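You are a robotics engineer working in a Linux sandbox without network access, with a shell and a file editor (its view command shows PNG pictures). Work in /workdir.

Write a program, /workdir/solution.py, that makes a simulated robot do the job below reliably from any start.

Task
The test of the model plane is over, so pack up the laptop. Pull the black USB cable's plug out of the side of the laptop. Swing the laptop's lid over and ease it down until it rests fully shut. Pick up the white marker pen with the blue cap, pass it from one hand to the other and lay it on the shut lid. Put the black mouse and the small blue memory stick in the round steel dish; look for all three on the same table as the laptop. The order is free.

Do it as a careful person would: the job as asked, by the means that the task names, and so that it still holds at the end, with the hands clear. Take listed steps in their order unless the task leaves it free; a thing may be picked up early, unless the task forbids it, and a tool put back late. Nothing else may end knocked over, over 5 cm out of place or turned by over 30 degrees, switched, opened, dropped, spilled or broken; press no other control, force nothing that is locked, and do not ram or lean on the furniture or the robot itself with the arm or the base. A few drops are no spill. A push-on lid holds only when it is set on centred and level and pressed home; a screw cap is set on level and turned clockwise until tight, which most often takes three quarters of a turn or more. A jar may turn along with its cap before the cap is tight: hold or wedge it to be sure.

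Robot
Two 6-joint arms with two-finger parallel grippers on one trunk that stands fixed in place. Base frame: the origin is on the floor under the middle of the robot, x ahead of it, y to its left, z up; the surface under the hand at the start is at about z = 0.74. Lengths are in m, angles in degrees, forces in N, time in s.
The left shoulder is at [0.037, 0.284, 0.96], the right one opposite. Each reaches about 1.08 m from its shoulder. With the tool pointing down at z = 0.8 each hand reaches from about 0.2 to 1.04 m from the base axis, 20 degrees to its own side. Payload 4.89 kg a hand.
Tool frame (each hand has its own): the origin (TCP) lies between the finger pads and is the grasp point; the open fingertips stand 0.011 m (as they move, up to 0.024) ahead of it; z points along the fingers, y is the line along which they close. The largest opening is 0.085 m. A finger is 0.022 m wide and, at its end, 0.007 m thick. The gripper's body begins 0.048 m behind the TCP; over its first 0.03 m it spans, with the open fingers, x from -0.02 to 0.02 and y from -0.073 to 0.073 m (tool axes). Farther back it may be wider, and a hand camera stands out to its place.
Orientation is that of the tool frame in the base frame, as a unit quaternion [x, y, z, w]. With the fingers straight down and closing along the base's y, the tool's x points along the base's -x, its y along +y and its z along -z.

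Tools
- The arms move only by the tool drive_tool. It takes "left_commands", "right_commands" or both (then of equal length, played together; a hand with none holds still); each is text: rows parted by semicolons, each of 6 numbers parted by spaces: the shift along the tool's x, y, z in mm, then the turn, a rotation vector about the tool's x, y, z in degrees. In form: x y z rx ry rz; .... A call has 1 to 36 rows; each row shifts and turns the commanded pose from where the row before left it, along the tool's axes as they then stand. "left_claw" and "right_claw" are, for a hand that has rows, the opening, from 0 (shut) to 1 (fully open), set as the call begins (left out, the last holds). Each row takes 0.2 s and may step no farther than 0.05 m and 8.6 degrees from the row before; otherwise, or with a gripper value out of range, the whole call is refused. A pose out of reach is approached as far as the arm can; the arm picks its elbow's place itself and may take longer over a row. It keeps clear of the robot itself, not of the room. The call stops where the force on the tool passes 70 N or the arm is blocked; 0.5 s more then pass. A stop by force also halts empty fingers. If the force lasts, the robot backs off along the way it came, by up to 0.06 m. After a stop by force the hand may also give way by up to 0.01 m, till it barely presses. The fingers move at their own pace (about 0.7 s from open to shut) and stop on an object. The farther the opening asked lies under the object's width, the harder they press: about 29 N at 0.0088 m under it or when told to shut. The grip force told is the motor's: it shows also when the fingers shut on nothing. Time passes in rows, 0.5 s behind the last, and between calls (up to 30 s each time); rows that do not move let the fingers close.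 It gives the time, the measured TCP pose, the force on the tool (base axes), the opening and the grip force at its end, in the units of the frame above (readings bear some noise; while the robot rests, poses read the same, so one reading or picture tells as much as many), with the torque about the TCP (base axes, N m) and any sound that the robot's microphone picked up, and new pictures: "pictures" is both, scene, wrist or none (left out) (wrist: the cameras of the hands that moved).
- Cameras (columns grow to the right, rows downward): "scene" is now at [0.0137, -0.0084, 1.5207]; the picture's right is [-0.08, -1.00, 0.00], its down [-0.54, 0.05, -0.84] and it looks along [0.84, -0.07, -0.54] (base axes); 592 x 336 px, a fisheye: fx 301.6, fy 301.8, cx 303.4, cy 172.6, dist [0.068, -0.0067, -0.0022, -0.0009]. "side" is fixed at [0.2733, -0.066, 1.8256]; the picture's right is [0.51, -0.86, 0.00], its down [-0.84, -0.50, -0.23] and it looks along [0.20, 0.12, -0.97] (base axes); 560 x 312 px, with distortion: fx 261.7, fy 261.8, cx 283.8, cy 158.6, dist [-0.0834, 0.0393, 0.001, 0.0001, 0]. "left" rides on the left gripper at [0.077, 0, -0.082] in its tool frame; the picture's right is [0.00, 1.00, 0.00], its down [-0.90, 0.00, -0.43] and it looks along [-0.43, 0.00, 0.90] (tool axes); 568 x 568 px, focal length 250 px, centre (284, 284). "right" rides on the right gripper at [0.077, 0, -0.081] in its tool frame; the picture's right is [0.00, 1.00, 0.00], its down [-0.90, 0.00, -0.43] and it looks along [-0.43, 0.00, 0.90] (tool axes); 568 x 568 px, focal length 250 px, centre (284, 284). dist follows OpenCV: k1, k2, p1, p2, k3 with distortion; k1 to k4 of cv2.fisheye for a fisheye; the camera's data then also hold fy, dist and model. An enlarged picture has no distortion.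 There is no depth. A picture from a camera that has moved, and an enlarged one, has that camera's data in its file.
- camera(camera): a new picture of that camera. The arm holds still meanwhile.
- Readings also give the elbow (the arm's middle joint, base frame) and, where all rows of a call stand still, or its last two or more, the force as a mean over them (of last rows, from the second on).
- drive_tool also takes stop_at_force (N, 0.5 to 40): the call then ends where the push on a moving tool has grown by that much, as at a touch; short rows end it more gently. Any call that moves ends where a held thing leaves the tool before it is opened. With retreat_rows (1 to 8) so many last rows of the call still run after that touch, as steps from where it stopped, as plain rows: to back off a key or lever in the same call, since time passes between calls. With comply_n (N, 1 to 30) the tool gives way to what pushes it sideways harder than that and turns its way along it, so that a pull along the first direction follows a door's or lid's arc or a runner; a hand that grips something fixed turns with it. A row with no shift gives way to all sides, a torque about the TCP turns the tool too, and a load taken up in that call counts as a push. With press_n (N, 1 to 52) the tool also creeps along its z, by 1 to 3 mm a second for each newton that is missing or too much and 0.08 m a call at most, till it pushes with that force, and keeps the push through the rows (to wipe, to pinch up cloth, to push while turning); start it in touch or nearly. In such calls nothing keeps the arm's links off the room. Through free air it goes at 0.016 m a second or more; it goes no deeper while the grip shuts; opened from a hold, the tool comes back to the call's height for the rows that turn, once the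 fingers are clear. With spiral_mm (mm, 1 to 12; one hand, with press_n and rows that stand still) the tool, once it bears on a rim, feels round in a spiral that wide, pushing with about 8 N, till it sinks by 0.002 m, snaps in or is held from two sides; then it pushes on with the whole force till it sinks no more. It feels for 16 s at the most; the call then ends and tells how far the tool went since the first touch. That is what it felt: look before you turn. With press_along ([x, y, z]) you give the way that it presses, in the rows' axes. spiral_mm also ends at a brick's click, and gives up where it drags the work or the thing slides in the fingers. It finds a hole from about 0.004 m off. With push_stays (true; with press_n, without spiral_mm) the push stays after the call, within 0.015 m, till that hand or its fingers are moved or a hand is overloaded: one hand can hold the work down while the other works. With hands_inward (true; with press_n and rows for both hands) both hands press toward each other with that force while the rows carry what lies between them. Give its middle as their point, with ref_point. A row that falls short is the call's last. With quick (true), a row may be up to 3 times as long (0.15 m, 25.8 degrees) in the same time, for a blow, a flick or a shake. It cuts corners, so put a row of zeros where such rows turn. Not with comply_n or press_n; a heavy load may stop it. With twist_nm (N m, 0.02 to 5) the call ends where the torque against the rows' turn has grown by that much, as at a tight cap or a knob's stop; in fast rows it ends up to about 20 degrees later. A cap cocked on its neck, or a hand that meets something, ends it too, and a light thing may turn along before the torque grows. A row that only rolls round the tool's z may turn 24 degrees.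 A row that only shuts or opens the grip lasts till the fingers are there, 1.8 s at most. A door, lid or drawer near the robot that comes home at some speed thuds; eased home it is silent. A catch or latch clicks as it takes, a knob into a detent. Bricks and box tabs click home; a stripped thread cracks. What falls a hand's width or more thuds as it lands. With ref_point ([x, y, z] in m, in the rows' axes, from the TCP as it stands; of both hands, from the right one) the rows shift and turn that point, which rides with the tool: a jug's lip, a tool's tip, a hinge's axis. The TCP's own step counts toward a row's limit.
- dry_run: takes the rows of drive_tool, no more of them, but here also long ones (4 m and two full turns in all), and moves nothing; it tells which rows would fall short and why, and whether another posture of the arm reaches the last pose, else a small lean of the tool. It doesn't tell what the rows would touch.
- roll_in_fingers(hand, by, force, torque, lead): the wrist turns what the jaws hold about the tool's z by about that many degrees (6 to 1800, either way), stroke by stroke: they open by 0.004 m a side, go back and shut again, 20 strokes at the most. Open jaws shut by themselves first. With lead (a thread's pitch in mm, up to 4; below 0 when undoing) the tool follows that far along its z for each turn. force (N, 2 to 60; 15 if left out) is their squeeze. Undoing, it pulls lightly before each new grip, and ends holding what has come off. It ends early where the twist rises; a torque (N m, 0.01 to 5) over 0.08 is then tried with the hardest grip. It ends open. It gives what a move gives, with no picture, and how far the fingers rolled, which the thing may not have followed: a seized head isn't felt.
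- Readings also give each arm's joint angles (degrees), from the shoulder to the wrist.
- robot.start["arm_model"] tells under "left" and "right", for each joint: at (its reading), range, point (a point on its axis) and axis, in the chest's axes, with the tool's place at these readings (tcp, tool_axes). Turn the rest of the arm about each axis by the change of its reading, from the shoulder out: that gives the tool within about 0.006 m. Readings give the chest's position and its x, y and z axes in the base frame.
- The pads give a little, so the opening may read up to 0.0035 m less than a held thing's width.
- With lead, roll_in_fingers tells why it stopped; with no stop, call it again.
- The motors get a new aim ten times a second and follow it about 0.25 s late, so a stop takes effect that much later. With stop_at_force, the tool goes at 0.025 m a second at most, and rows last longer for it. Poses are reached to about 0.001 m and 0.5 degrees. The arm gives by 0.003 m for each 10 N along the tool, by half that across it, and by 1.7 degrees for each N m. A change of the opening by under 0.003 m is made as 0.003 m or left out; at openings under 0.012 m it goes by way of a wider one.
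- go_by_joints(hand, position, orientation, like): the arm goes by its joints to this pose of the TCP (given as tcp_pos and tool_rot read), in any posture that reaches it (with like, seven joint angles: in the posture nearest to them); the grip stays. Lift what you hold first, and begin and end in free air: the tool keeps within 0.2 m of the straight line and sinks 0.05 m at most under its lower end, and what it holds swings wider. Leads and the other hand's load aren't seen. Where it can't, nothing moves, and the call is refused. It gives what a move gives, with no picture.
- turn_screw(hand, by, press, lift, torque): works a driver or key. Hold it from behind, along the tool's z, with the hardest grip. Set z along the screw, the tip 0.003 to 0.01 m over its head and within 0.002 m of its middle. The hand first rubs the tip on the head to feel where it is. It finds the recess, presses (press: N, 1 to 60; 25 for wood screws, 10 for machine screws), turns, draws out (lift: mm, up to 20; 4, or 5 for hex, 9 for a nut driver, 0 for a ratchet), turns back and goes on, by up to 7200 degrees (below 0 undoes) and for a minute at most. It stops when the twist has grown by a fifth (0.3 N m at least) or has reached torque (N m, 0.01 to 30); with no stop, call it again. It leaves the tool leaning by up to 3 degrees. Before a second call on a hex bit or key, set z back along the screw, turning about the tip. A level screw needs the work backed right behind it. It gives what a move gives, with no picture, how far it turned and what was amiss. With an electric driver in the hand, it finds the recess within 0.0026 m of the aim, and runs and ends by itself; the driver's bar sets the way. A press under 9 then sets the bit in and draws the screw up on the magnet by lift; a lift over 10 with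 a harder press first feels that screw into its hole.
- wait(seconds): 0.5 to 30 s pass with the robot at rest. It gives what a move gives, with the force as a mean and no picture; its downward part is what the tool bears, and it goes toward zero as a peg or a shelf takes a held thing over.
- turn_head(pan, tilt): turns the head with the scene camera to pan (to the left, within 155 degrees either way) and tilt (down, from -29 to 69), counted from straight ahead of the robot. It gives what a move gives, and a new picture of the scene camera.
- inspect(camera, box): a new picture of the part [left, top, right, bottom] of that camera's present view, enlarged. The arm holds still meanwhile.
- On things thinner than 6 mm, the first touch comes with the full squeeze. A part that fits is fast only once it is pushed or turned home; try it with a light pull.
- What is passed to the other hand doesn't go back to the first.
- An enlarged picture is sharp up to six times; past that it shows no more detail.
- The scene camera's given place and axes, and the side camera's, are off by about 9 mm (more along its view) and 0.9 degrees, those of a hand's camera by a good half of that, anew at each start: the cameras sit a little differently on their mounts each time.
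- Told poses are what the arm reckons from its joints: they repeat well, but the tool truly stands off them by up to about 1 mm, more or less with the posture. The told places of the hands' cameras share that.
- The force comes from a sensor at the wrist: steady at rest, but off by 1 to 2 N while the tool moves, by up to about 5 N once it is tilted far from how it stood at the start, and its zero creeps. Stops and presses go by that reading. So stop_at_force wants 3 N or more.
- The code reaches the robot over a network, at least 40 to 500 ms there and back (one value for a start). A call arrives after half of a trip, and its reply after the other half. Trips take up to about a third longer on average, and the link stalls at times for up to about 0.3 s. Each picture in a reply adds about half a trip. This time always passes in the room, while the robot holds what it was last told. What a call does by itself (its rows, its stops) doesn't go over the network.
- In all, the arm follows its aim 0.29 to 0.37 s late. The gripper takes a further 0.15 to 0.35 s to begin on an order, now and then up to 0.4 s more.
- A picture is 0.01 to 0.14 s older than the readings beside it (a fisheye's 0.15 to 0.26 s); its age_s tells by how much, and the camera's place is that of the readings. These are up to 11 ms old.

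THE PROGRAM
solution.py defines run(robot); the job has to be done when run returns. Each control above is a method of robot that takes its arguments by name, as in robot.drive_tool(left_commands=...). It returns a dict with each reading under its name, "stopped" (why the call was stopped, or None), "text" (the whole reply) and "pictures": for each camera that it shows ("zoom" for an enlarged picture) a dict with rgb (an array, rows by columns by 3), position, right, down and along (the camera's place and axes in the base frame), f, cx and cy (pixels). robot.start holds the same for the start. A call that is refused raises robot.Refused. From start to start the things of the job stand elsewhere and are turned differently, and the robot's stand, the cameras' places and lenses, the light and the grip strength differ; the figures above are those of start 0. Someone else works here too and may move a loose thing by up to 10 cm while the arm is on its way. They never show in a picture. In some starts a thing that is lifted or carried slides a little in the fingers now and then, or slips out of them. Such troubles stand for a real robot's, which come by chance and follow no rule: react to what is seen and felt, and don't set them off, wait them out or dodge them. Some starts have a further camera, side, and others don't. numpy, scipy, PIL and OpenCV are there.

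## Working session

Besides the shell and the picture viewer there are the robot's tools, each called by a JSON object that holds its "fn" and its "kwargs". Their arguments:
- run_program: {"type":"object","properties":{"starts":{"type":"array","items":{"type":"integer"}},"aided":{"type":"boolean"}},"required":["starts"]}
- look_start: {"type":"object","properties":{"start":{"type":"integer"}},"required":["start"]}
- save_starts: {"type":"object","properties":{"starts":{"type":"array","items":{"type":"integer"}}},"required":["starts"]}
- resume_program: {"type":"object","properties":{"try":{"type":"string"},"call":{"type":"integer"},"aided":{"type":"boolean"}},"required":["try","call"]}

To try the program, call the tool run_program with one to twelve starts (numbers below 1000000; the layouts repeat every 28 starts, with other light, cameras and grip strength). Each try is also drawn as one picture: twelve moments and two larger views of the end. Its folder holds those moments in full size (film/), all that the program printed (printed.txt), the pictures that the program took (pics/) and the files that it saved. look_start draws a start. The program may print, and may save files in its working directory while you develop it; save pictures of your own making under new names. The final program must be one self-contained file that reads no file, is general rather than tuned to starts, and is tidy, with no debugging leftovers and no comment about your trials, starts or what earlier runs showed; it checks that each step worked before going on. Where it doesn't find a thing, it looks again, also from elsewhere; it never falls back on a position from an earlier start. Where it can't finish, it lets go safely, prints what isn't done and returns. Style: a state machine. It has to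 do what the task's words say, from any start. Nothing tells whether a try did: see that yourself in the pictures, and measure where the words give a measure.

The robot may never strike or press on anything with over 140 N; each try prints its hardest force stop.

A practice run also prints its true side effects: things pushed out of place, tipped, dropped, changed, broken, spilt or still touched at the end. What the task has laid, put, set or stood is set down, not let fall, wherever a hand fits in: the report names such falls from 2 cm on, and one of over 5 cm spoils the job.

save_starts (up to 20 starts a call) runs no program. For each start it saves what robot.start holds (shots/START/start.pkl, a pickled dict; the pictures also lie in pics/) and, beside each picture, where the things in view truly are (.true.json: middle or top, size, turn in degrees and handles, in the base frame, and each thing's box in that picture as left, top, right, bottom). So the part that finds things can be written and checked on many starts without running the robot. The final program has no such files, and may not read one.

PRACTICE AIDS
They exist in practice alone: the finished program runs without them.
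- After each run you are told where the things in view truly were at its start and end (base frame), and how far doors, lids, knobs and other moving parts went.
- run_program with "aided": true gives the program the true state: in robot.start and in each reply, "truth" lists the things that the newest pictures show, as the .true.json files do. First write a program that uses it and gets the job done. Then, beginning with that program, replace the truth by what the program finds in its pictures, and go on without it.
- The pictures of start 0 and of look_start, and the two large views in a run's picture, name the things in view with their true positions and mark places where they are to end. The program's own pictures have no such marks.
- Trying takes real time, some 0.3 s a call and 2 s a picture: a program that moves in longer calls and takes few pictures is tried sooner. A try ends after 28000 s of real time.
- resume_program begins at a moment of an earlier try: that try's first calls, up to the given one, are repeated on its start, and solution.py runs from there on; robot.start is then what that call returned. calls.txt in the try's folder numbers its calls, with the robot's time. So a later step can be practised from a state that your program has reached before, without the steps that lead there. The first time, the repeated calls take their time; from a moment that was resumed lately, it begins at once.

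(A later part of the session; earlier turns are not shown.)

```bash
cd /workdir; sed -n 420,860p solution.py
```

```text
    return Shape([("blue", 1, rounded(band(cap, -1, 0, 0.002, z))),
                  ("blue", 0.4, rounded(band(end, -1, 0, 0.0015, z))),
                  ("white", 1, rounded(band(barrel, -1, 0, 0.002, z))),
                  ("not blue", 1, rounded(band(lambda x, y: np.minimum(cap(x, y), end(x, y)), 0, 0.007, 0.002, z))),
                  ("not white", 0.3, region(beside, 0.002, z))], 0.005, range(0, 360, 5), 0.58)


def plug_shape():
    """The origin is the middle of its body; x points to the socket."""
    half, z = PLUG_LENGTH / 2, 0.009

    def beside(x, y):
        return (box(-half - 0.006, half - 0.002, 0.016)(x, y) < 0) & (np.abs(y) > np.where(x > -half, 0.008, 0.006))

    return Shape([("dark", 2, band(box(-half, half, 0.008), -1, 0, 0.001, z)),
                  ("dark", 0.5, band(box(-half - 0.01, -half, 0.003), -1, 0, 0.001, z)),
                  ("not dark", 2, region(beside, 0.001, z))], 0.003, range(0, 360, 10), 0.7)


def dish_shape():
    z = DISH_RIM - TABLE
    return Shape([("not wood", 0.5, band(np.hypot, 0, 0.06, 0.008, z)),
                  ("not wood", 1, band(np.hypot, 0.064, 0.075, 0.003, z)),
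                  ("grey", 0.5, band(np.hypot, 0.056, 0.074, 0.005, z)),
                  ("wood", 1.5, band(np.hypot, 0.075, 0.086, 0.003, z))], 0.008, [0], 0.78)


def laptop_shape(lid_angle):
    """The laptop with its lid shut (0), or open far enough to show its screen; x points to the hinge."""
    depth, width = LAPTOP_HALF
    outline = box(-depth, depth, width)
    z = 0.015 if lid_angle else LID_TOP - TABLE
    rim, surround = band(outline, -0.012, 0, 0.004, z), band(outline, 0, 0.012, 0.004, z)
    if not lid_angle:
        return Shape([("grey", 1, band(outline, -1, 0, 0.015, z)), ("grey", 1.5, rim),
                      ("not grey", 1.2, surround[surround[:, 0] > -depth]),
                      ("not grey", 0.3, surround[surround[:, 0] < -depth])], 0.014, range(-40, 41, 5), 0.68)
    screen = box(-LID_LENGTH / 2, LID_LENGTH / 2, width)
    lid = Pose(HINGE, turn([0, 1, 0], lid_angle)) @ Pose([-LID_LENGTH / 2, 0, 0])
    around_screen = band(screen, 0, 0.015, 0.005, 0)
    return Shape([("grey", 1, band(box(-depth, -0.02, width), -1, 0, 0.012, z)), ("grey", 1, rim),
                  ("not grey", 1, surround[surround[:, 0] < depth - 0.02]),
                  ("dark", 2, lid.apply(band(screen, -1, 0, 0.015, 0))),
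                  ("dark", 0.7, lid.apply(band(screen, -0.015, 0, 0.005, 0))),
                  ("not dark", 1, lid.apply(around_screen))], 0.014, range(-40, 41, 5), 0.6)


DISH = dish_shape()
OVERTURNED_MOUSE = mouse_shape(0.026)
LAPTOPS = {lid_angle: laptop_shape(lid_angle) for lid_angle in (110, 95, 125, 0)}


def shows_underside(pictures, mouse):
    """The mouse's back is glossy, its underside matt."""
    middle = mouse.apply(band(box(-0.028, 0.028, 0.016), -1, 0, 0.0015, 0.02))
    return np.median([picture.gloss(middle) for picture in pictures]) < 1.8


def laptop_in(picture, around, reach):
    """The laptop and its lid's angle, or None twice. It counts as shut only if no screen shows."""
    for lid_angle, shape in LAPTOPS.items():
        laptop = shape.find([picture], around, reach)
        if laptop:
            return laptop, lid_angle
    return None, None


# ---------------------------------------------------------------- what stands in the way

class HeightMap:
    """The heights of the edges around a point, from pictures taken all round it. All under an edge counts as solid."""

    CELL, CELLS = 0.002, 240
    LEVELS = np.arange(TABLE - 0.009, TABLE + 0.18, 0.003)
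    WITNESSES = 4           # pictures that must show an edge
    LEAST_CLUSTER = 60      # edge pixels; fewer are a chance match

    def __init__(self, pictures, middle):
        self.corner = np.array(middle[:2]) - self.CELL * self.CELLS / 2
        images = [np.dstack([16 * np.sqrt(cv2.GaussianBlur(picture.rgb.astype(np.float32), (0, 0), 0.7)),
                             picture.clear / np.float32(255)]) for picture in pictures]
        agreement = np.array([self.agreement(pictures, images, level) for level in self.LEVELS])
        edges = [self.edge_cells(picture, image, agreement) for picture, image in zip(pictures, images)]
        votes = np.zeros(agreement.shape, np.uint8)
        for cells in edges:
            marked = np.zeros_like(votes)
            marked[tuple(cells)] = 1
            votes += ndimage.maximum_filter(marked, 3)
        cells = np.hstack(edges)
        cluster = ndimage.label(votes >= self.WITNESSES, np.ones((3, 3, 3)))[0][tuple(cells)]
        level, row, column = cells[:, (cluster > 0) & (np.bincount(cluster)[cluster] >= self.LEAST_CLUSTER)]
        self.heights = np.full((self.CELLS, self.CELLS), TABLE)
        np.maximum.at(self.heights, (row, column), self.LEVELS[level])

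    def agreement(self, pictures, images, level):
        """How alike the pictures' gradients are when all are laid onto the plane at this level."""
        total = own = count = 0
        for picture, image in zip(pictures, images):
            lens = np.array([[picture.focal, 0, picture.centre[0]], [0, picture.focal, picture.centre[1]], [0, 0, 1]])
            plane = np.column_stack([[0, self.CELL, 0], [self.CELL, 0, 0], [*self.corner, level] - picture.pose.pos])
            flat = cv2.warpPerspective(image, lens @ picture.pose.rot.T @ plane, (self.CELLS, self.CELLS),
                                       flags=cv2.INTER_LINEAR | cv2.WARP_INVERSE_MAP)
            seen = cv2.erode((flat[..., 3] > 0.99).astype(np.float32), np.ones((5, 5)))
            slope = np.dstack([cv2.Sobel(flat[..., :3], -1, *order, scale=1 / 8) for order in ((1, 0), (0, 1))])
            energy = np.einsum("ijk,ijk->ij", slope, slope)
            gain = seen / np.sqrt(cv2.GaussianBlur(energy, (0, 0), 2) + 25)
            total, own, count = total + slope * gain[..., None], own + energy * gain ** 2, count + seen
        shared = cv2.GaussianBlur(np.einsum("ijk,ijk->ij", total, total) - own, (0, 0), 1.2)
        return shared / np.maximum(count * (count - 1), 16) * (count >= self.WITNESSES)

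    def edge_cells(self, picture, image, agreement):
        """For each edge pixel, the cell (level, row, column) on its ray where the pictures agree best."""
        edges = cv2.Canny(np.uint8(image[..., :3].clip(0, 255)), 22, 45, L2gradient=True) & picture.clear
        rays = picture.rays(np.argwhere(edges)[:, ::-1])
        rays = rays[rays[:, 2] < -0.45]
        run = (self.LEVELS - picture.pose.pos[2]) / rays[:, 2:]
        rows, columns = [(picture.pose.pos[k] + rays[:, k:k + 1] * run - self.corner[k]) / self.CELL for k in (0, 1)]
        track = np.array([np.broadcast_to(np.arange(len(self.LEVELS)), run.shape), rows, columns])
        along = ndimage.map_coordinates(agreement, track, order=1)
        level, best = along.argmax(1), along.max(1)
        wholly_inside = (track[1:].min((0, 2)) > 0) & (track[1:].max((0, 2)) < self.CELLS - 1)
        good = (best > np.where(wholly_inside, 0.2, 0.45)) & (level < len(self.LEVELS) - 3)
        return np.rint(track[:, np.flatnonzero(good), level[good]]).astype(int)

    def obstacles(self, spared, size):
        """What else, besides the spared thing of this size, stands up from that thing's support."""
        spots = np.dstack([*np.indices(self.heights.shape) * self.CELL + self.corner[:, None, None], self.heights])
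        extent = [size[0] / 2 + 0.006, size[1] / 2 + 0.006, max(size[1:]) + 0.015]
        within = (np.abs(spared.inverse().apply(spots)) < extent).all(-1)
        standing = ~within & (self.heights > spared.pos[2] + 0.004)
        tops = spots[standing]
        return Terrain(np.vstack([tops[tops[:, 2] - drop > TABLE] - drop * UP for drop in np.arange(0, 0.18, 0.003)]))


class Terrain:
    """Obstacles made of points."""

    def __init__(self, points):
        self.tree = KDTree(points)

    def room(self, balls):
        """How far the balls stay from the nearest obstacle; beyond 2 cm, it may count as infinite."""
        distances, _ = self.tree.query(balls[:, :3], distance_upper_bound=balls[:, 3].max() + 0.02)
        return np.min(distances - balls[:, 3])


class Body:
    """An obstacle made of balls."""

    def __init__(self, balls):
        self.balls = balls

    def room(self, balls):
        return np.min(cdist(balls[:, :3], self.balls[:, :3]) - balls[:, 3:] - self.balls[:, 3])


class Slab:
    """An obstacle that reaches this far to either side of a pose, along each of its axes."""

    def __init__(self, pose, extent):
        self.pose, self.extent = pose, extent

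    def room(self, balls):
        beyond = np.maximum(np.abs(self.pose.inverse().apply(balls[:, :3])) - self.extent, 0)
        return np.min(np.linalg.norm(beyond, axis=1) - balls[:, 3])


def crowding(obstacles, parts, margin):
    """By how much the parts, taken together, come nearer to an obstacle than the margin."""
    return sum(max(margin - obstacle.room(balls), 0) for obstacle in obstacles for balls in parts)


# ---------------------------------------------------------------- the things and the ways to hold them

class Thing:
    """Something to be picked up: its looks, its length, width and height, and the grips for it, the best first."""

    def __init__(self, name, shape, size, play, alongs, pitches, rolls=(0,), tipped=None):
        self.name, self.shape, self.tipped, self.size = name, shape, tipped, size
        self.grips = []
        for along, pitch, roll in itertools.product(alongs, pitches, rolls):
            opening = size[1] + 2 * play * (0.7 if abs(roll) > STEEP_ROLL else 1)
            dislike = 4 * abs(abs(along) - abs(alongs[0])) + 0.004 * abs(pitch - pitches[0]) + 0.01 * abs(roll)
            self.grips.append(Grip(self, along, pitch, roll, opening, dislike))
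        radius = size[1] / 2
        self.balls = np.array([(x, 0, radius, radius) for x in np.linspace(-1, 1, 13) * (size[0] / 2 - radius)])


class Grip(namedtuple("Grip", "thing along pitch roll opening dislike")):
    """Fingers closing across a thing's width, at a place along it."""

    def seen_from(self, flip):
        """The grip at the same place on the thing, for a frame that is turned by a half turn or not at all."""
        return self._replace(along=self.along * flip.rot[0, 0])

    def approach(self):
        return tool_axes(0, 0, self.roll)[:, 2]

    def pose(self):
        """The tool in the thing's frame: just clear of the support or, if steeply rolled, with one finger on it."""
        _, width, height = self.thing.size
        rot = tool_axes(0, self.pitch, self.roll)
        sag = 0.011 * abs(rot[2, 0]) + (width / 2 + 0.007) * abs(rot[2, 1])
        clearance = -0.0015 if abs(self.roll) > STEEP_ROLL else 0.0015
        depth = (clearance + sag - height / 2) / self.approach()[2]
        tips = self.approach() * depth + [self.along + 0.0125 * np.sin(np.radians(self.pitch)), 0, height / 2]
        return Pose(tips - rot[:, 2] * tip_lead(width), rot)

    def lead_in(self, frame):
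        """The last two poses on the way to the thing in this frame: just above its top, and round it."""
        goal = frame @ self.pose()
        return goal.shifted(-max(self.thing.size[2] + 0.006, 0.02) * frame.rot @ self.approach()), goal

    def load_balls(self, tool):
        return placed(self.thing.balls, tool @ self.pose().inverse())


STICK = Thing("memory stick", stick_shape(0.009, 0.005), size=(0.058, 0.018, 0.009), play=0.007,
              alongs=(0, -0.008, 0.008), pitches=(-35, -45, -20, 0), rolls=(0, -10, 10),
              tipped=stick_shape(0.005, 0.009))
MOUSE = Thing("mouse", mouse_shape(0.009), size=(0.094, 0.057, 0.035), play=0.009,
              alongs=(-0.007,), pitches=(-35, -45, -20, 0), tipped=tipped_mouse_shape())
PLUG = Thing("plug", plug_shape(), size=(PLUG_LENGTH, 0.016, 0.012), play=0.007,
             alongs=(-0.005, -0.007), pitches=(0,))
MARKER = Thing("marker", marker_shape(), size=(0.135, 0.018, 0.018), play=0.007,
               alongs=(0.025, -0.025, 0.012, -0.012, 0, 0.04, -0.04), pitches=(0, -15, 15, -30, 30),
               rolls=(0, -10, 10, -16, 16, -22, 22))

Load = namedtuple("Load", "grip origin")        # how a thing is held, and a tool pose at which it may be put back
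Posture = namedtuple("Posture", "stretch base_turn twist wrist")


# ---------------------------------------------------------------- an arm with its gripper and camera

class Hand:
    ROWS_PER_CALL, TURN_PER_ROW = 36, 7.5
    LEAST_STRETCH, MOST_STRETCH, MOST_TWIST = 0.22, 0.812, 170

    def __init__(self, robot, name, readings):
        self.robot, self.name, self.readings = robot, name, readings
        self.side = 1 if name == "left" else -1
        self.shoulder = np.array([0.06, 0.42 * self.side, 0.96])
        self.rest = Pose([0.45, 0.58 * self.side, 1.12], tool_axes())
        self.gains = white_balance(robot.start["pictures"][name]["rgb"])
        self.aim = self.pose
        self.other = self.mount = self.load = None

    @property
    def pose(self):
        rot = Rotation.from_quat(self.readings[self.name + "_tool_rot"]).as_matrix()
        return Pose(self.readings[self.name + "_tcp_pos"], rot)

    @property
    def opening(self):
        return self.readings[self.name + "_gripper_width"]

    def holds(self, thing):
        return 0.4 * thing.size[1] < self.opening < thing.size[1] + 0.006

    # Reach

    def posture(self, pose):
        """How the arm stands at this pose, from the layout of its six joints."""
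        wrist = pose.pos - 0.242 * pose.rot[:, 2]
        out = wrist - self.shoulder
        base_turn = bearing(out) + self.side * np.degrees(np.arcsin(0.134 / max(np.hypot(*out[:2]), 0.134)))
        across = heading(base_turn + 90)
        link = unit(np.cross(pose.rot[:, 2], across))
        joints = np.array([wrist, wrist - 0.1 * link, wrist - 0.1 * link + self.side * 0.134 * across])
        return Posture(np.linalg.norm(joints[2] - self.shoulder), base_turn, bearing(-link @ pose.rot),
                       np.column_stack([joints, (0.055, 0.055, 0.075)]))

    def overreach(self, pose, spare=0.0):
        """By how much the pose is out of reach, with this much to spare; 0 if it is not."""
        stretch, _, twist, _ = self.posture(pose)
        return max(stretch + spare - self.MOST_STRETCH, self.LEAST_STRETCH - stretch,
                   (abs(twist) - self.MOST_TWIST) / 200, 0)

    def within_reach(self, pose):
        inward = heading(bearing(self.shoulder - pose.pos))
        for _ in range(60):
            if self.posture(pose).stretch < self.MOST_STRETCH:
                break
            pose = pose.shifted(0.01 * inward)
        return pose

    def parts(self, pose, opening):
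        return [placed(balls, pose) for balls in gripper_parts(round(opening, 3))] + [self.posture(pose).wrist]

    # Moves

    def lean_and_yaw(self, pose):
        """An orientation as a lean and then a yaw, which is counted the way round that the last joint can go."""
        lean = swing(pose.rot[:, 2])
        yaw = bearing((rotation(-lean) @ pose.rot @ POINTING_DOWN)[:, 0])
        posture = self.posture(pose)
        return np.append(lean @ turn(UP, yaw), yaw + 360 * round((posture.base_turn + posture.twist - yaw) / 360))

    def way(self, start, goal, step):
        """Poses from the start to the goal, none farther from the last than a row may go."""
        first, last = self.lean_and_yaw(start), self.lean_and_yaw(goal)
        angle = np.hypot(1.15 * (last[3] - first[3]), np.degrees(np.linalg.norm(last[:3] - first[:3])))
        count = int(np.ceil(max(1, np.linalg.norm(goal.pos - start.pos) / step, angle / self.TURN_PER_ROW)))
        between = zip(np.linspace(start.pos, goal.pos, count + 1), np.linspace(first, last, count + 1))
        return [Pose(pos, turn(UP, turns[3]) @ rotation(turns[:3]) @ POINTING_DOWN) for pos, turns in between][1:]

    def way_in_reach(self, start, goal, step):
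        """Where the straight way leaves the arm's reach, this one bends inward."""
        return [self.within_reach(pose) for pose in self.way(start, goal, step)]

    def drive(self, goals, step=0.04, opening=None, **options):
        """Play the rows that lead through the goals. Gives the reason if they were stopped."""
        poses = [self.aim]
        for goal in goals:
            poses += self.way(poses[-1], goal, step)
        shifts = [before.inverse() @ after for before, after in zip(poses, poses[1:])]
        rows = [" ".join(f"{value:.3f}" for value in (*1000 * shift.pos, *np.degrees(shift.rotation_vector())))
                for shift in shifts]
        if opening is not None:
            options[self.name + "_claw"] = min(opening / FULL_OPENING, 1.0)
        for first in range(0, len(rows), self.ROWS_PER_CALL):
            options[self.name + "_commands"] = ";".join(rows[first:first + self.ROWS_PER_CALL])
            self.readings.update(self.robot.drive_tool(**options))
            if self.readings["stopped"]:
                break
        miss = poses[-1].inverse() @ self.pose
        if self.readings["stopped"] or np.linalg.norm(miss.pos) > 0.004:
            self.aim = self.pose
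        else:
            self.aim = poses[-1] @ Pose(0.2 * miss.pos, rotation(0.2 * miss.rotation_vector()))
        if self.load and not self.holds(self.load.grip.thing):
            raise Setback(f"the {self.load.grip.thing.name} slipped out of the {self.name} hand")
        return self.readings["stopped"]

    def move(self, *goals, step=0.04, opening=None, tolerance=0.004):
        """Go through free air."""
        for _ in range(2):
            stopped = self.drive(goals, step, opening)
            if stopped:
                raise Setback(f"the {self.name} hand was stopped: {stopped}")
            if np.linalg.norm(self.pose.pos - goals[-1].pos) < tolerance:
                return
            goals = goals[-1:]
        raise Setback(f"the {self.name} hand fell short of its goal")

    def feel(self, *goals, force=4, step=0.003):
        """Go slowly, up to the first touch."""
        self.drive(goals, step, stop_at_force=force)

    def close_in(self, goal, tolerance=0.005):
        """Go slowly to a place among other things."""
        self.feel(goal)
        if np.linalg.norm(self.pose.pos - goal.pos) > tolerance:
            raise Setback(f"the {self.name} hand met something on its way in")

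    def drag(self, start, shift, opening):
        """Set the fingertips on a thing's top, and draw it along under a light push."""
        self.travel(start.shifted(0.04 * UP), opening)
        self.close_in(start.shifted(-0.012 * UP), tolerance=0.02)
        self.drive([self.aim] * 5 + [self.aim.shifted(shift)], step=0.003, press_n=6)
        self.aim = self.pose
        self.move(self.aim.shifted(0.03 * UP), step=0.01, tolerance=0.02)

    def set_opening(self, opening):
        self.readings.update(self.robot.drive_tool(**{self.name + "_commands": "0 0 0 0 0 0",
                                                      self.name + "_claw": min(opening / FULL_OPENING, 1.0)}))

    def travel(self, goal, opening=None, tolerance=0.004):
        """Go to the goal by way of the free air above everything."""
        height = max(FREE_HEIGHT, goal.pos[2])
        if self.aim.pos[2] < FREE_HEIGHT - 0.03:
            self.move(self.within_reach(self.aim.at_height(FREE_HEIGHT)), tolerance=0.03)
        self.move(*self.way_in_reach(self.aim, goal.at_height(height), 0.039), goal,
                  opening=opening, tolerance=tolerance)

    def park(self):
        if np.linalg.norm(self.aim.pos - self.rest.pos) > 0.02:
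            self.travel(self.rest, FULL_OPENING, 0.02)

    def take(self, grip, origin):
        """Shut the fingers, and check that the thing is between them."""
        self.set_opening(0)
        if not self.holds(grip.thing):
            raise Setback(f"the {self.name} hand did not get hold of the {grip.thing.name}")
        self.load = Load(grip, origin)

    def let_go(self, away=UP):
        """Open the fingers a little and draw them off."""
        width = self.load.grip.thing.size[1] - 0.001 if self.load else 0
        self.load = None
        self.set_opening(max(self.opening, width) + 0.009)
        self.move(self.within_reach(self.aim.shifted(0.05 * away)), step=0.01, tolerance=0.02)

    # Looks

    def look(self):
        data = self.robot.camera(camera=self.name)["pictures"][self.name]
        in_the_way = self.parts(self.pose, self.opening)[:2] + self.other.parts(self.other.pose, self.other.opening)
        return Picture(data, self.gains, self.mount, np.vstack(in_the_way))

    def viewpoint(self, target, offset, yaw):
        """A pose in reach, with the camera near this offset from the target, that shows it above the fingers."""
        camera = np.array([target[0], target[1], TABLE]) + offset
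        for _ in range(60):
            ahead, left, up = unit([target[0], target[1], TABLE] - camera) @ turn(UP, yaw)
            rot = tool_axes(yaw, np.degrees(np.arcsin(ahead)) - 8, np.degrees(np.arctan2(left, -up)))
            pose = Pose(camera - rot @ CAMERA, rot)
            if self.posture(pose).stretch < self.MOST_STRETCH - 0.01:
                break
            camera = camera + 0.01 * heading(bearing(self.shoulder - camera))
        return pose.at_height(max(pose.pos[2], FREE_HEIGHT - 0.01))

    def look_at(self, target, offset=(-0.06, 0, 0.4), yaw=0):
        self.other.park()
        self.travel(self.viewpoint(target, offset, yaw), FULL_OPENING, 0.06)
        return self.look()

    def survey(self, target):
        """A ring of pictures round the target. The first ring, and a picture from higher up, calibrate the camera."""
        overview = self.look_at(target, (0, 0, 0.47)) if self.mount is None else None
        pictures = [self.look_at(target, (*0.01 * np.array(spot), 0.33), yaw) for spot, yaw in (
            ((0, -11), 80), ((8, -8), 60), ((-8, -8), 40), ((-11, 0), 20), ((0, 0), 0), ((11, 0), -20),
            ((-8, 8), -40), ((8, 8), -60), ((0, 11), -80))]
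        if overview:
            self.mount = calibrate([overview] + pictures)
        return pictures


# ---------------------------------------------------------------- the job

class State(Enum):
    CHOOSE = auto()
    SHUT_LID = auto()
    SEARCH = auto()
    SURVEY = auto()
    SCOUT_DISH = auto()
    GRASP = auto()
    NUDGE = auto()
    TOPPLE = auto()
    TURN_OVER = auto()
```

```bash
cd /workdir; sed -n 860,1392p solution.py
```

```text
    TURN_OVER = auto()
    PULL = auto()
    LIFT = auto()
    FETCH = auto()
    STOW = auto()
    HAND_OVER = auto()
    LAY = auto()
    VERIFY = auto()
    RECOVER = auto()
    REVIEW = auto()
    DONE = auto()


LID = "lid"
CHORES = {LID: "shut the lid", STICK: "put the memory stick in the dish", MOUSE: "put the mouse in the dish",
          PLUG: "pull out the plug", MARKER: "pass the marker and lay it on the lid"}
ATTEMPTS = 9
BEYOND_DOUBT = 0.82     # a thing that matches less well is taken only if a further search turns up nothing better
LOOKOUTS = [(0, -0.3), (0.35, -0.15), (0, 0.3), (0.35, 0.25), (0, 0), (0.25, -0.5), (0.25, 0.55), (0, -0.6), (0, 0.6)]


class Job:
    """A state machine: each state is the method of its name, and gives the next state."""

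    def __init__(self, robot):
        readings = dict(robot.start)
        self.refused = robot.Refused
        self.left, self.right = Hand(robot, "left", readings), Hand(robot, "right", readings)
        self.left.other, self.right.other = self.right, self.left
        self.todo, self.given_up, self.attempts = list(CHORES), [], Counter()
        self.chore = self.hand = self.seen = None       # what is being done, by which hand, and where the thing lies
        self.laptop = self.dish = None
        self.surroundings, self.way_to_dish = [], []    # obstacles round the thing, and between lid and dish
        self.hands, self.last_seen = {}, {}             # for each thing: the hand that has it, and its last place
        self.false_leads, self.tried_grips, self.handled = defaultdict(list), defaultdict(list), set()
        self.stowed = {}                                # how things lie in the dish
        self.marker_passed = self.just_nudged = False
        self.reviews = self.failed_recoveries = 0

    def run(self):
        state = State.CHOOSE
        while state is not State.DONE:
            try:
                state = getattr(self, state.name.lower())()
            except (Setback, self.refused) as setback:
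                print(f"{state.name}: {setback}")
                self.failed_recoveries += state is State.RECOVER
                state = State.RECOVER if self.failed_recoveries < 6 else State.DONE
        undone = [CHORES[chore] for chore in self.given_up + self.todo]
        print("Not done: " + "; ".join(undone) + "." if undone else "The laptop is packed up.")

    # States that steer

    def choose(self):
        if not self.todo or LID in self.given_up:
            return State.REVIEW
        self.chore = self.todo[0]
        self.attempts[self.chore] += 1
        if self.attempts[self.chore] > ATTEMPTS:
            self.given_up.append(self.todo.pop(0))
            return State.CHOOSE
        return State.SHUT_LID if self.chore is LID else State.SEARCH

    def verify(self):
        if not self.is_done(self.chore):
            raise Setback(f"the pictures do not confirm the chore '{CHORES[self.chore]}'")
        self.todo.remove(self.chore)
        return State.CHOOSE

    def recover(self):
        """Draw empty fingers off, put back what is still held, and start the chore afresh."""
        for hand in sorted((self.left, self.right), key=lambda hand: hand.load is not None):
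            hand.aim = hand.pose
            if hand.load:
                self.last_seen[hand.load.grip.thing] = hand.pose.pos
                hand.set_opening(0)
                if hand.holds(hand.load.grip.thing):
                    self.put_back(hand)
                hand.load = None
            if hand.pose.pos[2] < FREE_HEIGHT - 0.03:
                hand.let_go(unit(UP - hand.pose.rot[:, 2]))
            hand.park()
        return State.CHOOSE

    def review(self):
        """Look over what has been done once more, take up what no longer holds, and draw the hands clear."""
        self.reviews += 1
        if self.reviews <= 3 and LID not in self.given_up:
            self.todo = [chore for chore in CHORES if chore not in self.given_up and not self.is_done(chore)]
            if self.todo:
                return State.CHOOSE
        self.left.park()
        self.right.park()
        return State.DONE

    # States that do the work

    def shut_lid(self):
        """Reach behind the lid with shut fingers, swing it over, and feel it come to rest."""
        self.laptop, lid_angle = self.find_laptop()
        hand = self.hand_at(self.laptop.pos)

        def fingers_on_lid(angle):
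            tips = turn([0, 1, 0], angle) @ [0.02 - LID_LENGTH, 0, 0.005] + [0.011 * min(1, angle / 10), 0, 0]
            return self.laptop @ Pose(HINGE + tips + tip_lead(0) * UP, tool_axes())

        sweep = [fingers_on_lid(angle) for angle in (*range(lid_angle + 20, 12, -4), 12, 9, 7, 5, 4)]
        hand.other.park()
        hand.move(hand.aim.at_height(max(hand.aim.pos[2], 1.08)), sweep[0].at_height(1.08), opening=0)
        hand.move(*sweep, tolerance=0.01)
        hand.feel(sweep[-1].shifted(-0.025 * UP), force=6, step=0.0008)
        gap = hand.pose.pos[2] - tip_lead(0) - LID_TOP
        hand.move(hand.aim.shifted(0.05 * UP), step=0.02)
        if abs(gap) > 0.003:
            raise Setback(f"the fingers came to rest {1000 * gap:.0f} mm above a shut lid's height")
        return State.VERIFY

    def scout_dish(self):
        """Find the dish, and what stands between it and the laptop."""
        for picture, spot in self.look_around(self.last_seen.get(DISH)):
            dish = DISH.find([picture], spot, 0.28)
            if dish:
                middle = (dish.pos + self.laptop.pos) / 2
                self.way_to_dish = [HeightMap(self.hand.survey(middle), middle).obstacles(dish, DISH_GLARE)]
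                self.dish, self.last_seen[DISH] = dish, dish.pos
                return State.GRASP
        raise Setback("the dish is nowhere to be seen")

    def search(self):
        """Look for the thing from one lookout after another, till a sighting is convincing."""
        thing, leads = self.chore, []
        if thing in self.handled and thing is not MARKER and self.is_done(thing):
            return State.VERIFY
        self.laptop = self.shut_laptop() or self.laptop
        for picture, spot in self.look_around(self.last_seen.get(thing)):
            leads += self.sightings(thing, [picture], spot, 0.28)
            if any(seen.score > seen.shape.least + 0.08 and not self.doubts(seen.pos) for seen in leads):
                break
        if not leads:
            raise Setback(f"the {thing.name} is nowhere to be seen")
        self.seen = max(leads, key=lambda seen: seen.score - 0.15 * self.doubts(seen.pos))
        self.hand = self.hands.get(thing) or self.hand_at(self.seen.pos)
        return State.SURVEY

    def survey(self):
        """Measure where the thing lies and what stands round it."""
        thing, lead = self.chore, self.seen.pos
        pictures = self.hand.survey(lead)
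        sightings = self.sightings(thing, pictures, lead, 0.12)
        if not sightings or sightings[0].score < BEYOND_DOUBT and not self.doubts(lead):
            self.false_leads[thing].append(lead)
            raise Setback(f"a closer look does not confirm the {thing.name}")
        best = sightings[0]
        if best.shape is MOUSE.shape and MOUSE in self.handled and shows_underside(pictures, best):
            best = OVERTURNED_MOUSE.refine(pictures, np.append(best.pos - 0.017 * UP, best.yaw))
        support = self.support_at(best.pos)
        height = support if abs(best.pos[2] - support) < 0.006 else max(best.pos[2], TABLE)
        self.seen = Sighting(best.shape, [*best.pos[:2], height], best.yaw, best.score)
        self.surroundings = [HeightMap(pictures, lead).obstacles(self.seen, thing.size)]
        if not self.on_lid(best.pos):
            self.surroundings.append(Slab(self.laptop, np.array([*LAPTOP_HALF, LID_TOP - TABLE]) - 0.002))
        if apart(best.pos, self.last_seen.get(thing, best.pos)) > 0.01:
            self.tried_grips[thing].clear()
        self.hands[thing], self.last_seen[thing] = self.hand, best.pos
        if best.shape is MOUSE.tipped and all(self.on_lid(best.apply([x, -0.09, 0])) for x in (-0.03, 0.03)):
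            return State.TOPPLE
        if best.shape is OVERTURNED_MOUSE and all(self.on_lid(best.apply([x, 0, 0])) for x in (-0.04, 0.04)):
            return State.TURN_OVER
        return State.SCOUT_DISH if thing in (STICK, MOUSE) and not self.dish else State.GRASP

    def grasp(self):
        """Close in on the thing, watching that it stays where it is, and shut the fingers on it."""
        thing, hand, seen = self.chore, self.hand, self.seen
        flips = [Pose(rot=turn(UP, yaw)) for yaw in ((0,) if thing is PLUG else (0, 180))]
        ways = [(flip, grip.seen_from(flip)) for flip in flips for grip in thing.grips]
        flip, grip = min(ways, key=lambda way: self.grip_cost(seen @ way[0], way[1]))
        if hand.overreach(seen @ flip @ grip.pose()) > 0.02:
            raise Setback(f"the {thing.name} lies out of reach")
        hemmed_in = len(self.tried_grips[thing]) > 1 or self.grip_crowding(seen @ flip, grip, -0.002) > 0
        self.just_nudged = hemmed_in and thing is not PLUG and not self.just_nudged
        if self.just_nudged:
            return State.NUDGE
        self.tried_grips[thing].append(grip)
        hand.travel(grip.lead_in(seen @ flip)[0].shifted(0.04 * UP), grip.opening)
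        above, goal = grip.lead_in(self.close_look() @ flip)
        hand.close_in(above)
        if thing is not PLUG:
            self.close_look()
        hand.close_in(goal, max(0.005, 0.3 * thing.size[2]))
        hand.take(grip, goal)
        self.handled.add(thing)
        return State.PULL if thing is PLUG else State.LIFT

    def nudge(self):
        """The fingers don't get round the thing: set them half open on its back, and drag it into the clear."""
        thing, hand, seen = self.chore, self.hand, self.seen
        length, width, height = thing.size
        opening, back = 0.4 * width, seen.apply([-0.15 * length, 0, height])

        def shift_cost(shift):
            places = [placed(thing.balls, seen.shifted(share * shift)) for share in (0.5, 1)]
            return crowding(self.surroundings, np.vstack(places)[:, None], 0.02) + np.linalg.norm(shift)

        def pose_cost(pose):
            lean = 1 + pose.rot[2, 2]
            return 0.01 * lean + sum(hand.overreach(at) + crowding(self.surroundings, hand.parts(at, opening), 0.006)
                                     for at in (pose, pose.shifted(shift)))

        shift = min((far * heading(yaw) for far in (0.015, 0.025) for yaw in range(0, 360, 20)), key=shift_cost)
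        leans = itertools.product((seen.yaw, seen.yaw + 180), (0, -20, 20, -35), (0, -10, 10))
        pose = min((Pose(back, tool_axes(*lean)) @ Pose(-tip_lead(opening) * UP) for lean in leans), key=pose_cost)
        hand.drag(pose, shift, opening)
        return State.CHOOSE

    def topple(self):
        """The mouse stands on its side, with room beside it on the lid: tip it over onto its underside."""
        top = Pose(self.seen.apply([0, -0.008, MOUSE.size[1] + tip_lead(0)]), tool_axes())
        self.hand.drag(top, -0.04 * self.seen.rot[:, 1], 0)
        return State.CHOOSE

    def turn_over(self):
        """The mouse lies on its back on the lid: swing it end over end, and set it down to sink onto its underside."""
        hand, opening, lid = self.hand, MOUSE.grips[0].opening, self.laptop.at_height(LID_TOP)
        obstacles = self.surroundings + [Slab(self.laptop, [*LAPTOP_HALF, LID_TOP - TABLE])]

        def cost(pose):
            return hand.overreach(pose, spare=0.01) + crowding(obstacles, hand.parts(pose, opening), 0.02)

        start = min((self.seen @ Pose(0.028 * UP, tool_axes(yaw, 45)) for yaw in (0, 180)), key=cost)
        yaws = hand.side * np.array([30, 15, 45, 0, -20, -40])
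        end = min((lid @ Pose(0.04 * UP - 0.03 * heading(yaw), tool_axes(yaw, -78)) for yaw in yaws), key=cost)
        if hand.overreach(end) + crowding(obstacles, hand.parts(end, opening), 0) > 0:
            raise Setback("there is no room to turn the mouse over")
        hand.travel(start.shifted(0.04 * UP), opening)
        hand.close_in(start)
        hand.take(MOUSE.grips[0], start)
        hand.move(start.shifted(0.04 * UP), end.shifted(0.03 * UP), step=0.02)
        hand.feel(end.shifted(-0.012 * UP))
        hand.let_go(UP - 0.5 * end.rot[:, 2])
        return State.CHOOSE

    def pull(self):
        """One hand holds the laptop down while the other draws the plug straight out and lays it on the table."""
        hand, helper = self.hand, self.hand.other
        hand.load = None
        spot = self.laptop.at_height(LID_TOP) @ Pose([0.03, 0.06 * helper.side, tip_lead(0)], tool_axes(90 * hand.side))
        helper.travel(spot.shifted(0.015 * UP), 0)
        helper.feel(spot.shifted(-0.004 * UP))
        helper.drive([helper.aim] * 5, press_n=12, push_stays=True)
        hand.feel(hand.aim.shifted(-0.04 * self.seen.rot[:, 0]), force=40)
        helper.aim = helper.pose
        helper.park()
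        hand.let_go()
        return State.VERIFY

    def lift(self):
        """Raise the thing a little, and draw it out from under or beside anything."""
        hand, grip = self.hand, self.hand.load.grip
        raised, width = hand.aim.shifted(0.012 * UP), hand.opening

        def cost(shift):
            poses = [raised.shifted(share * shift) for share in (0.33, 0.67, 1)]
            return (max(crowding(self.surroundings, hand.parts(pose, width), 0.006) for pose in poses)
                    + crowding(self.surroundings, [grip.load_balls(poses[-1])], 0.005) + 0.03 * np.linalg.norm(shift))

        shifts = [length * heading(yaw) for length in (0, 0.01, 0.02, 0.035, 0.05) for yaw in range(0, 360, 30)]
        hand.move(raised, raised.shifted(min(shifts, key=cost)), step=0.008)
        if hand.opening < width - 0.002:
            raise Setback(f"the {grip.thing.name} is sliding out of the fingers")
        return State.FETCH

    def fetch(self):
        """Bring the load over the lid. What can't go into the dish as it is held is laid there for a fresh grip."""
        hand, grip = self.hand, self.hand.load.grip
        middle, on_lid = (hand.aim @ grip.pose().inverse()).pos, self.place_on_lid(hand, grip)
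        if grip.thing is MARKER:
            self.carry(hand, hand.aim.shifted(self.laptop.pos - middle), LID_TOP, self.surroundings)
            self.carry(hand, on_lid, LID_TOP, self.surroundings)
            return State.LAY if self.marker_passed else State.HAND_OVER
        upright = self.seen.shape not in (MOUSE.tipped, OVERTURNED_MOUSE)
        fit = upright and hand.overreach(self.place_in_dish(hand, grip)) < 0.012
        if detour(on_lid.pos, middle, self.dish.pos) > 0.08:
            self.carry(hand, on_lid, LID_TOP, self.surroundings)
        elif not fit:
            self.carry(hand, on_lid, LID_TOP, self.surroundings + self.way_to_dish)
        return State.STOW if fit else State.LAY

    def stow(self):
        """Carry the thing over the dish, see that the dish is still there, and set the thing down in it."""
        hand, grip = self.hand, self.hand.load.grip
        for _ in range(4):
            self.carry(hand, self.place_in_dish(hand, grip), DISH_RIM, self.way_to_dish)
            dish = DISH.find([hand.look()], self.dish.pos, 0.14)
            if not dish:
                higher = hand.within_reach(hand.aim.shifted(0.06 * UP))
                hand.move(higher, higher.shifted(0.17 * heading(self.yaw_at_dish(hand))), step=0.025)
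                dish = DISH.find([hand.look()], self.dish.pos, 0.25)
            if not dish:
                break
            shift, self.dish, self.last_seen[DISH] = apart(dish.pos, self.dish.pos), dish, dish.pos
            if shift < 0.008:
                goal = self.place_in_dish(hand, grip)
                if apart(hand.pose.pos, goal.pos) > 0.01:
                    self.carry(hand, goal, DISH_RIM, self.way_to_dish)
                self.set_down(hand, goal)
                return State.VERIFY
        self.dish = None
        raise Setback("the dish is not where it was")

    def hand_over(self):
        """Low over the lid, one hand holds the marker out aslant; the other looks at it and takes the free end."""
        giver, taker = self.hand, self.hand.other
        held, radius = giver.load.grip, MARKER.size[1] / 2
        grips = [Grip(MARKER, along, 0, 0, 0.04, abs(along)) for along in np.arange(-0.055, 0.056, 0.005)]
        tilt = max(held.pitch, 0)       # fingers that point away from the robot would bring the forearm low
        middle = Pose([*self.laptop.pos[:2], LID_TOP + 0.045 + 0.0003 * tilt],
                      turn([1, 0, 0], -45 * giver.side) @ turn([0, 1, 0], tilt))

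        def rolled(angle):
            """The marker's frame, with its top turned this far away from the giver."""
            return middle @ Pose(rot=turn([1, 0, 0], angle)) @ Pose(-radius * UP)

        def best_grip(frame):
            giver_body = [Body(np.vstack(giver.parts(giver.pose, giver.opening)))]
            return min(grips, key=lambda grip: grip.dislike + 20 * crowding(
                giver_body, taker.parts(frame @ grip.pose(), grip.opening), 0.018))

        giver.move(rolled(-held.roll) @ held.pose(), step=0.02)
        frame = rolled(90 * giver.side)
        back = frame.rot[:, 2]
        taker.travel((frame @ best_grip(frame).pose()).shifted(0.08 * back), FULL_OPENING)
        yaws = [*range(-40, 41, 5), *range(140, 221, 5)]
        seen = MARKER.shape.find([taker.look()], (0, 0), 0.08, (0,), yaws, frame)
        if seen:
            frame = frame @ Pose(seen.pos, turn(UP, (seen.yaw + 90) % 180 - 90))
        grip = best_grip(frame)
        goal = frame @ grip.pose()
        taker.move(goal.shifted(0.08 * back), goal.shifted(0.03 * back), opening=grip.opening)
        taker.close_in(goal)
        taker.take(grip, self.place_on_lid(taker, grip))
        self.hand = self.hands[MARKER] = taker
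        self.marker_passed = True
        giver.let_go(-giver.pose.rot[:, 2])
        giver.park()
        return State.LAY

    def lay(self):
        hand = self.hand
        goal = self.place_on_lid(hand, hand.load.grip)
        hand.move(goal.shifted(0.025 * UP), step=0.02)
        self.set_down(hand, goal)
        return State.VERIFY if self.chore is MARKER else State.CHOOSE

    # Looking

    def hand_at(self, point):
        return self.left if point[1] > 0 else self.right

    def look_around(self, first):
        """Pictures of the table, each with the spot that it is of, beginning with a likely one."""
        spots = [self.laptop.pos + [x, y, 0] for x, y in LOOKOUTS]
        for spot in spots if first is None else [first] + spots:
            yield self.hand_at(spot).look_at(spot), spot

    def find_laptop(self):
        """The laptop and its lid's angle, seen from high above. A lid that was left halfway counts as wide open."""
        for spot in ((0.5, 0.1), (0.5, -0.15), (0.5, 0.35), (0.7, 0.1)):
            hand = self.hand_at(spot)
            hand.other.move(hand.other.aim.at_height(max(hand.other.aim.pos[2], 1.08)), tolerance=0.03)
            laptop, lid_angle = laptop_in(hand.look_at(spot, (-0.12, 0, 0.52)), spot, 0.25)
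            if laptop:
                return laptop, lid_angle
        if self.laptop:
            return self.laptop, 110
        raise Setback("the laptop is nowhere to be seen")

    def shut_laptop(self):
        """The laptop, if it shows as shut. The hand that worked last looks, as its camera is calibrated."""
        hand = self.hand or self.hand_at(self.laptop.pos)
        for offset in ((-0.06, 0, 0.4), (-0.12, 0.1 * hand.side, 0.5)):
            laptop, lid_angle = laptop_in(hand.look_at(self.laptop.pos, offset), self.laptop.pos, 0.15)
            if lid_angle == 0:
                return laptop
        return None

    def close_look(self):
        """Where the surveyed thing lies under the hand; if it has been moved, that is a setback."""
        thing, seen = self.chore, self.seen
        now = seen.shape.refine([self.hand.look()], np.append(seen.pos, seen.yaw))
        if now.score < 0.6 * seen.score or apart(now.pos, seen.pos) > 0.007 or abs(now.yaw - seen.yaw) > 8:
            raise Setback(f"the {thing.name} no longer lies where it was")
        return now

    def doubts(self, point):
        """How often a closer look at this place did not confirm the thing that is sought."""
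        return sum(apart(point, lead) < 0.03 for lead in self.false_leads[self.chore])

    def on_lid(self, point):
        return (np.abs(self.laptop.inverse().apply(point)[:2]) < LAPTOP_HALF).all()

    def in_dish(self, point):
        return self.dish is not None and apart(point, self.dish.pos) < DISH_ROOM

    def support_at(self, point):
        return LID_TOP if self.on_lid(point) else DISH_FLOOR if self.in_dish(point) else TABLE

    def in_socket(self, plug):
        """Whether this plug points into a side of the laptop and is not yet clear of it."""
        local = self.laptop.inverse() @ plug
        gap = abs(local.pos[1]) - LAPTOP_HALF[1] - PLUG_LENGTH / 2
        pointing_in = -np.sign(local.pos[1]) * local.rot[1, 0] > 0.95
        return pointing_in and abs(local.pos[0]) < LAPTOP_HALF[0] and -0.012 < gap < 0.016

    def find_any_way_up(self, thing, *where, **how):
        """A thing that has been handled may have come to lie on its side."""
        shapes = [thing.shape, thing.tipped] if thing.tipped and thing in self.handled else [thing.shape]
        found = [seen for shape in shapes for seen in shape.find_all(*where, **how)]
        return sorted(found, key=lambda seen: -seen.score)

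    def sightings(self, thing, pictures, around, reach):
        """Where the thing may be, the likeliest place first."""
        if thing is PLUG:
            depth, width = LAPTOP_HALF
            sides = [(self.laptop.apply([0, side * (width + 0.01), 0]), self.laptop.yaw - 90 * side)
                     for side in (1, -1)]
            return [seen for middle, yaw in sides if apart(middle, around) < reach + depth
                    for seen in PLUG.shape.find_all(pictures, middle, depth, yaws=[yaw]) if self.in_socket(seen)]
        found = self.find_any_way_up(thing, pictures, around, reach, (TABLE, LID_TOP))
        if thing is STICK:
            caps = [pen.apply([0.043, 0, 0]) for pen in MARKER.shape.find_all(pictures, around, reach + 0.03)]
            found = [seen for seen in found if all(apart(seen.pos, cap) > 0.025 for cap in caps)]
        return found

    def is_done(self, chore):
        """Whether the pictures show the chore's outcome; a second view is taken before the answer is no."""
        if chore is LID:
            laptop = self.shut_laptop()
            self.laptop = laptop or self.laptop
            return laptop is not None
        check = {PLUG: self.plug_is_out, MARKER: self.marker_is_on_lid}.get(chore, self.is_in_dish)
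        hand = self.hands[chore]
        return any(check(chore, hand, np.array([-0.06, aside * hand.side, 0.31])) for aside in (0.0, 0.1))

    def plug_is_out(self, plug, hand, offset):
        picture = hand.look_at(self.last_seen[plug], offset)
        self.laptop = LAPTOPS[0].find([picture], self.laptop.pos, 0.12) or self.laptop
        return not self.sightings(plug, [picture], self.last_seen[plug], 0.05)

    def marker_is_on_lid(self, marker, hand, offset):
        seen = marker.shape.find([hand.look_at(self.laptop.pos, offset)], self.laptop.pos, 0.2, (LID_TOP,))
        return self.marker_passed and seen and all(self.on_lid(seen.apply([end, 0, 0])) for end in (-0.06, 0.06))

    def is_in_dish(self, thing, hand, offset):
        picture = hand.look_at(self.last_seen[DISH], offset, self.yaw_at_dish(hand))
        self.dish = DISH.find([picture], self.last_seen[DISH], 0.2) or self.dish
        found = self.dish and self.find_any_way_up(
            thing, [picture], self.dish.pos, DISH_ROOM, (DISH_FLOOR,), leniency=0.15)
        if found and self.in_dish(found[0].pos):
            self.stowed[thing] = self.dish.inverse() @ found[0]
            return True
        return False

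    # Planning and handling

    def grip_cost(self, frame, grip):
        hand, pose = self.hand, frame @ grip.pose()
        goal = (self.place_in_dish if grip.thing in (STICK, MOUSE) else self.place_on_lid)(hand, grip)
        cost = grip.dislike + 100 * hand.overreach(pose) + np.tanh(30 * hand.overreach(goal, spare=0.01))
        cost += 0.0003 * abs(hand.posture(pose).twist - hand.posture(goal).twist)
        cost += 0.1 * sum((grip.along == tried.along) + (grip.pitch == tried.pitch)
                          for tried in self.tried_grips[grip.thing])
        return cost + 100 * self.grip_crowding(frame, grip, 0.006)

    def grip_crowding(self, frame, grip, margin):
        ways_in = [self.hand.parts(pose, grip.opening) for pose in grip.lead_in(frame)]
        return max(crowding(self.surroundings, parts, margin) for parts in ways_in)

    def yaw_at_dish(self, hand):
        """The yaw, with the camera on the far side, at which the arm reaches farthest toward the dish."""
        return bearing(hand.shoulder - self.last_seen[DISH]) - 16 * hand.side

    def place_in_dish(self, hand, grip):
        """The tool pose that lays the thing to one side of the dish's middle, within reach and clear of the rest."""
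        aside = DISH_ROOM - grip.thing.size[1] / 2 - 0.016
        floors = [Pose([*self.dish.pos[:2], DISH_FLOOR], turn(UP, self.yaw_at_dish(hand) - change * hand.side))
                  for change in (0, 20, 40)]
        others = [Body(placed(thing.balls, self.dish @ pose))
                  for thing, pose in self.stowed.items() if thing is not grip.thing]

        def cost(goal):
            load_and_pads = [grip.load_balls(goal), hand.parts(goal, grip.thing.size[1])[0]]
            return round(hand.overreach(goal) + 3 * crowding(others, load_and_pads, 0), 3)

        spots = [Pose([0.005, side * aside, 0]) for side in (-hand.side, hand.side)]
        return min((floor @ spot @ grip.pose() for floor in floors for spot in spots), key=cost)

    def place_on_lid(self, hand, grip):
        """The marker belongs in the middle; other things come by on the hand's side, pointing across."""
        spot = BASE if grip.thing is MARKER else Pose([0, 0.06 * hand.side, 0], turn(UP, 90 * hand.side))
        return self.laptop.at_height(LID_TOP) @ spot @ grip._replace(roll=0).pose()

    def carry(self, hand, goal, floor, obstacles):
        """Take the load to above the goal, low over the floor or as much higher as the obstacles ask."""
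        grip = hand.load.grip
        for height in np.arange(floor + 0.015 + grip.pose().pos[2], FREE_HEIGHT, 0.005):
            start, end = hand.within_reach(hand.aim.at_height(height)), goal.at_height(height)
            if not any(crowding(obstacles, hand.parts(pose, hand.opening) + [grip.load_balls(pose)], 0.012)
                       for pose in hand.way_in_reach(start, end, 0.01)[2:]):
                break
        hand.move(start, *hand.way_in_reach(start, end, 0.024), step=0.025, tolerance=0.03)

    def set_down(self, hand, goal):
        """Lower the load till it is felt to rest, and let go of it."""
        hand.feel(goal.shifted(0.025 * UP), goal.shifted(-0.005 * UP))
        if hand.pose.pos[2] - goal.pos[2] > 0.02:
            raise Setback("the thing met something on its way down")
        self.last_seen[hand.load.grip.thing] = goal.pos
        hand.let_go()

    def put_back(self, hand):
        """Set the load down where it came from or, if that way is barred, where the hand is."""
        try:
            if apart(hand.pose.pos, hand.load.origin.pos) > 0.01:
                self.carry(hand, hand.load.origin, DISH_RIM, self.surroundings + self.way_to_dish)
        finally:
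            self.last_seen[hand.load.grip.thing] = hand.pose.pos
            if hand.holds(hand.load.grip.thing):
                hand.feel(hand.aim.at_height(TABLE))
            hand.let_go()


def run(robot):
    Job(robot).run()
```

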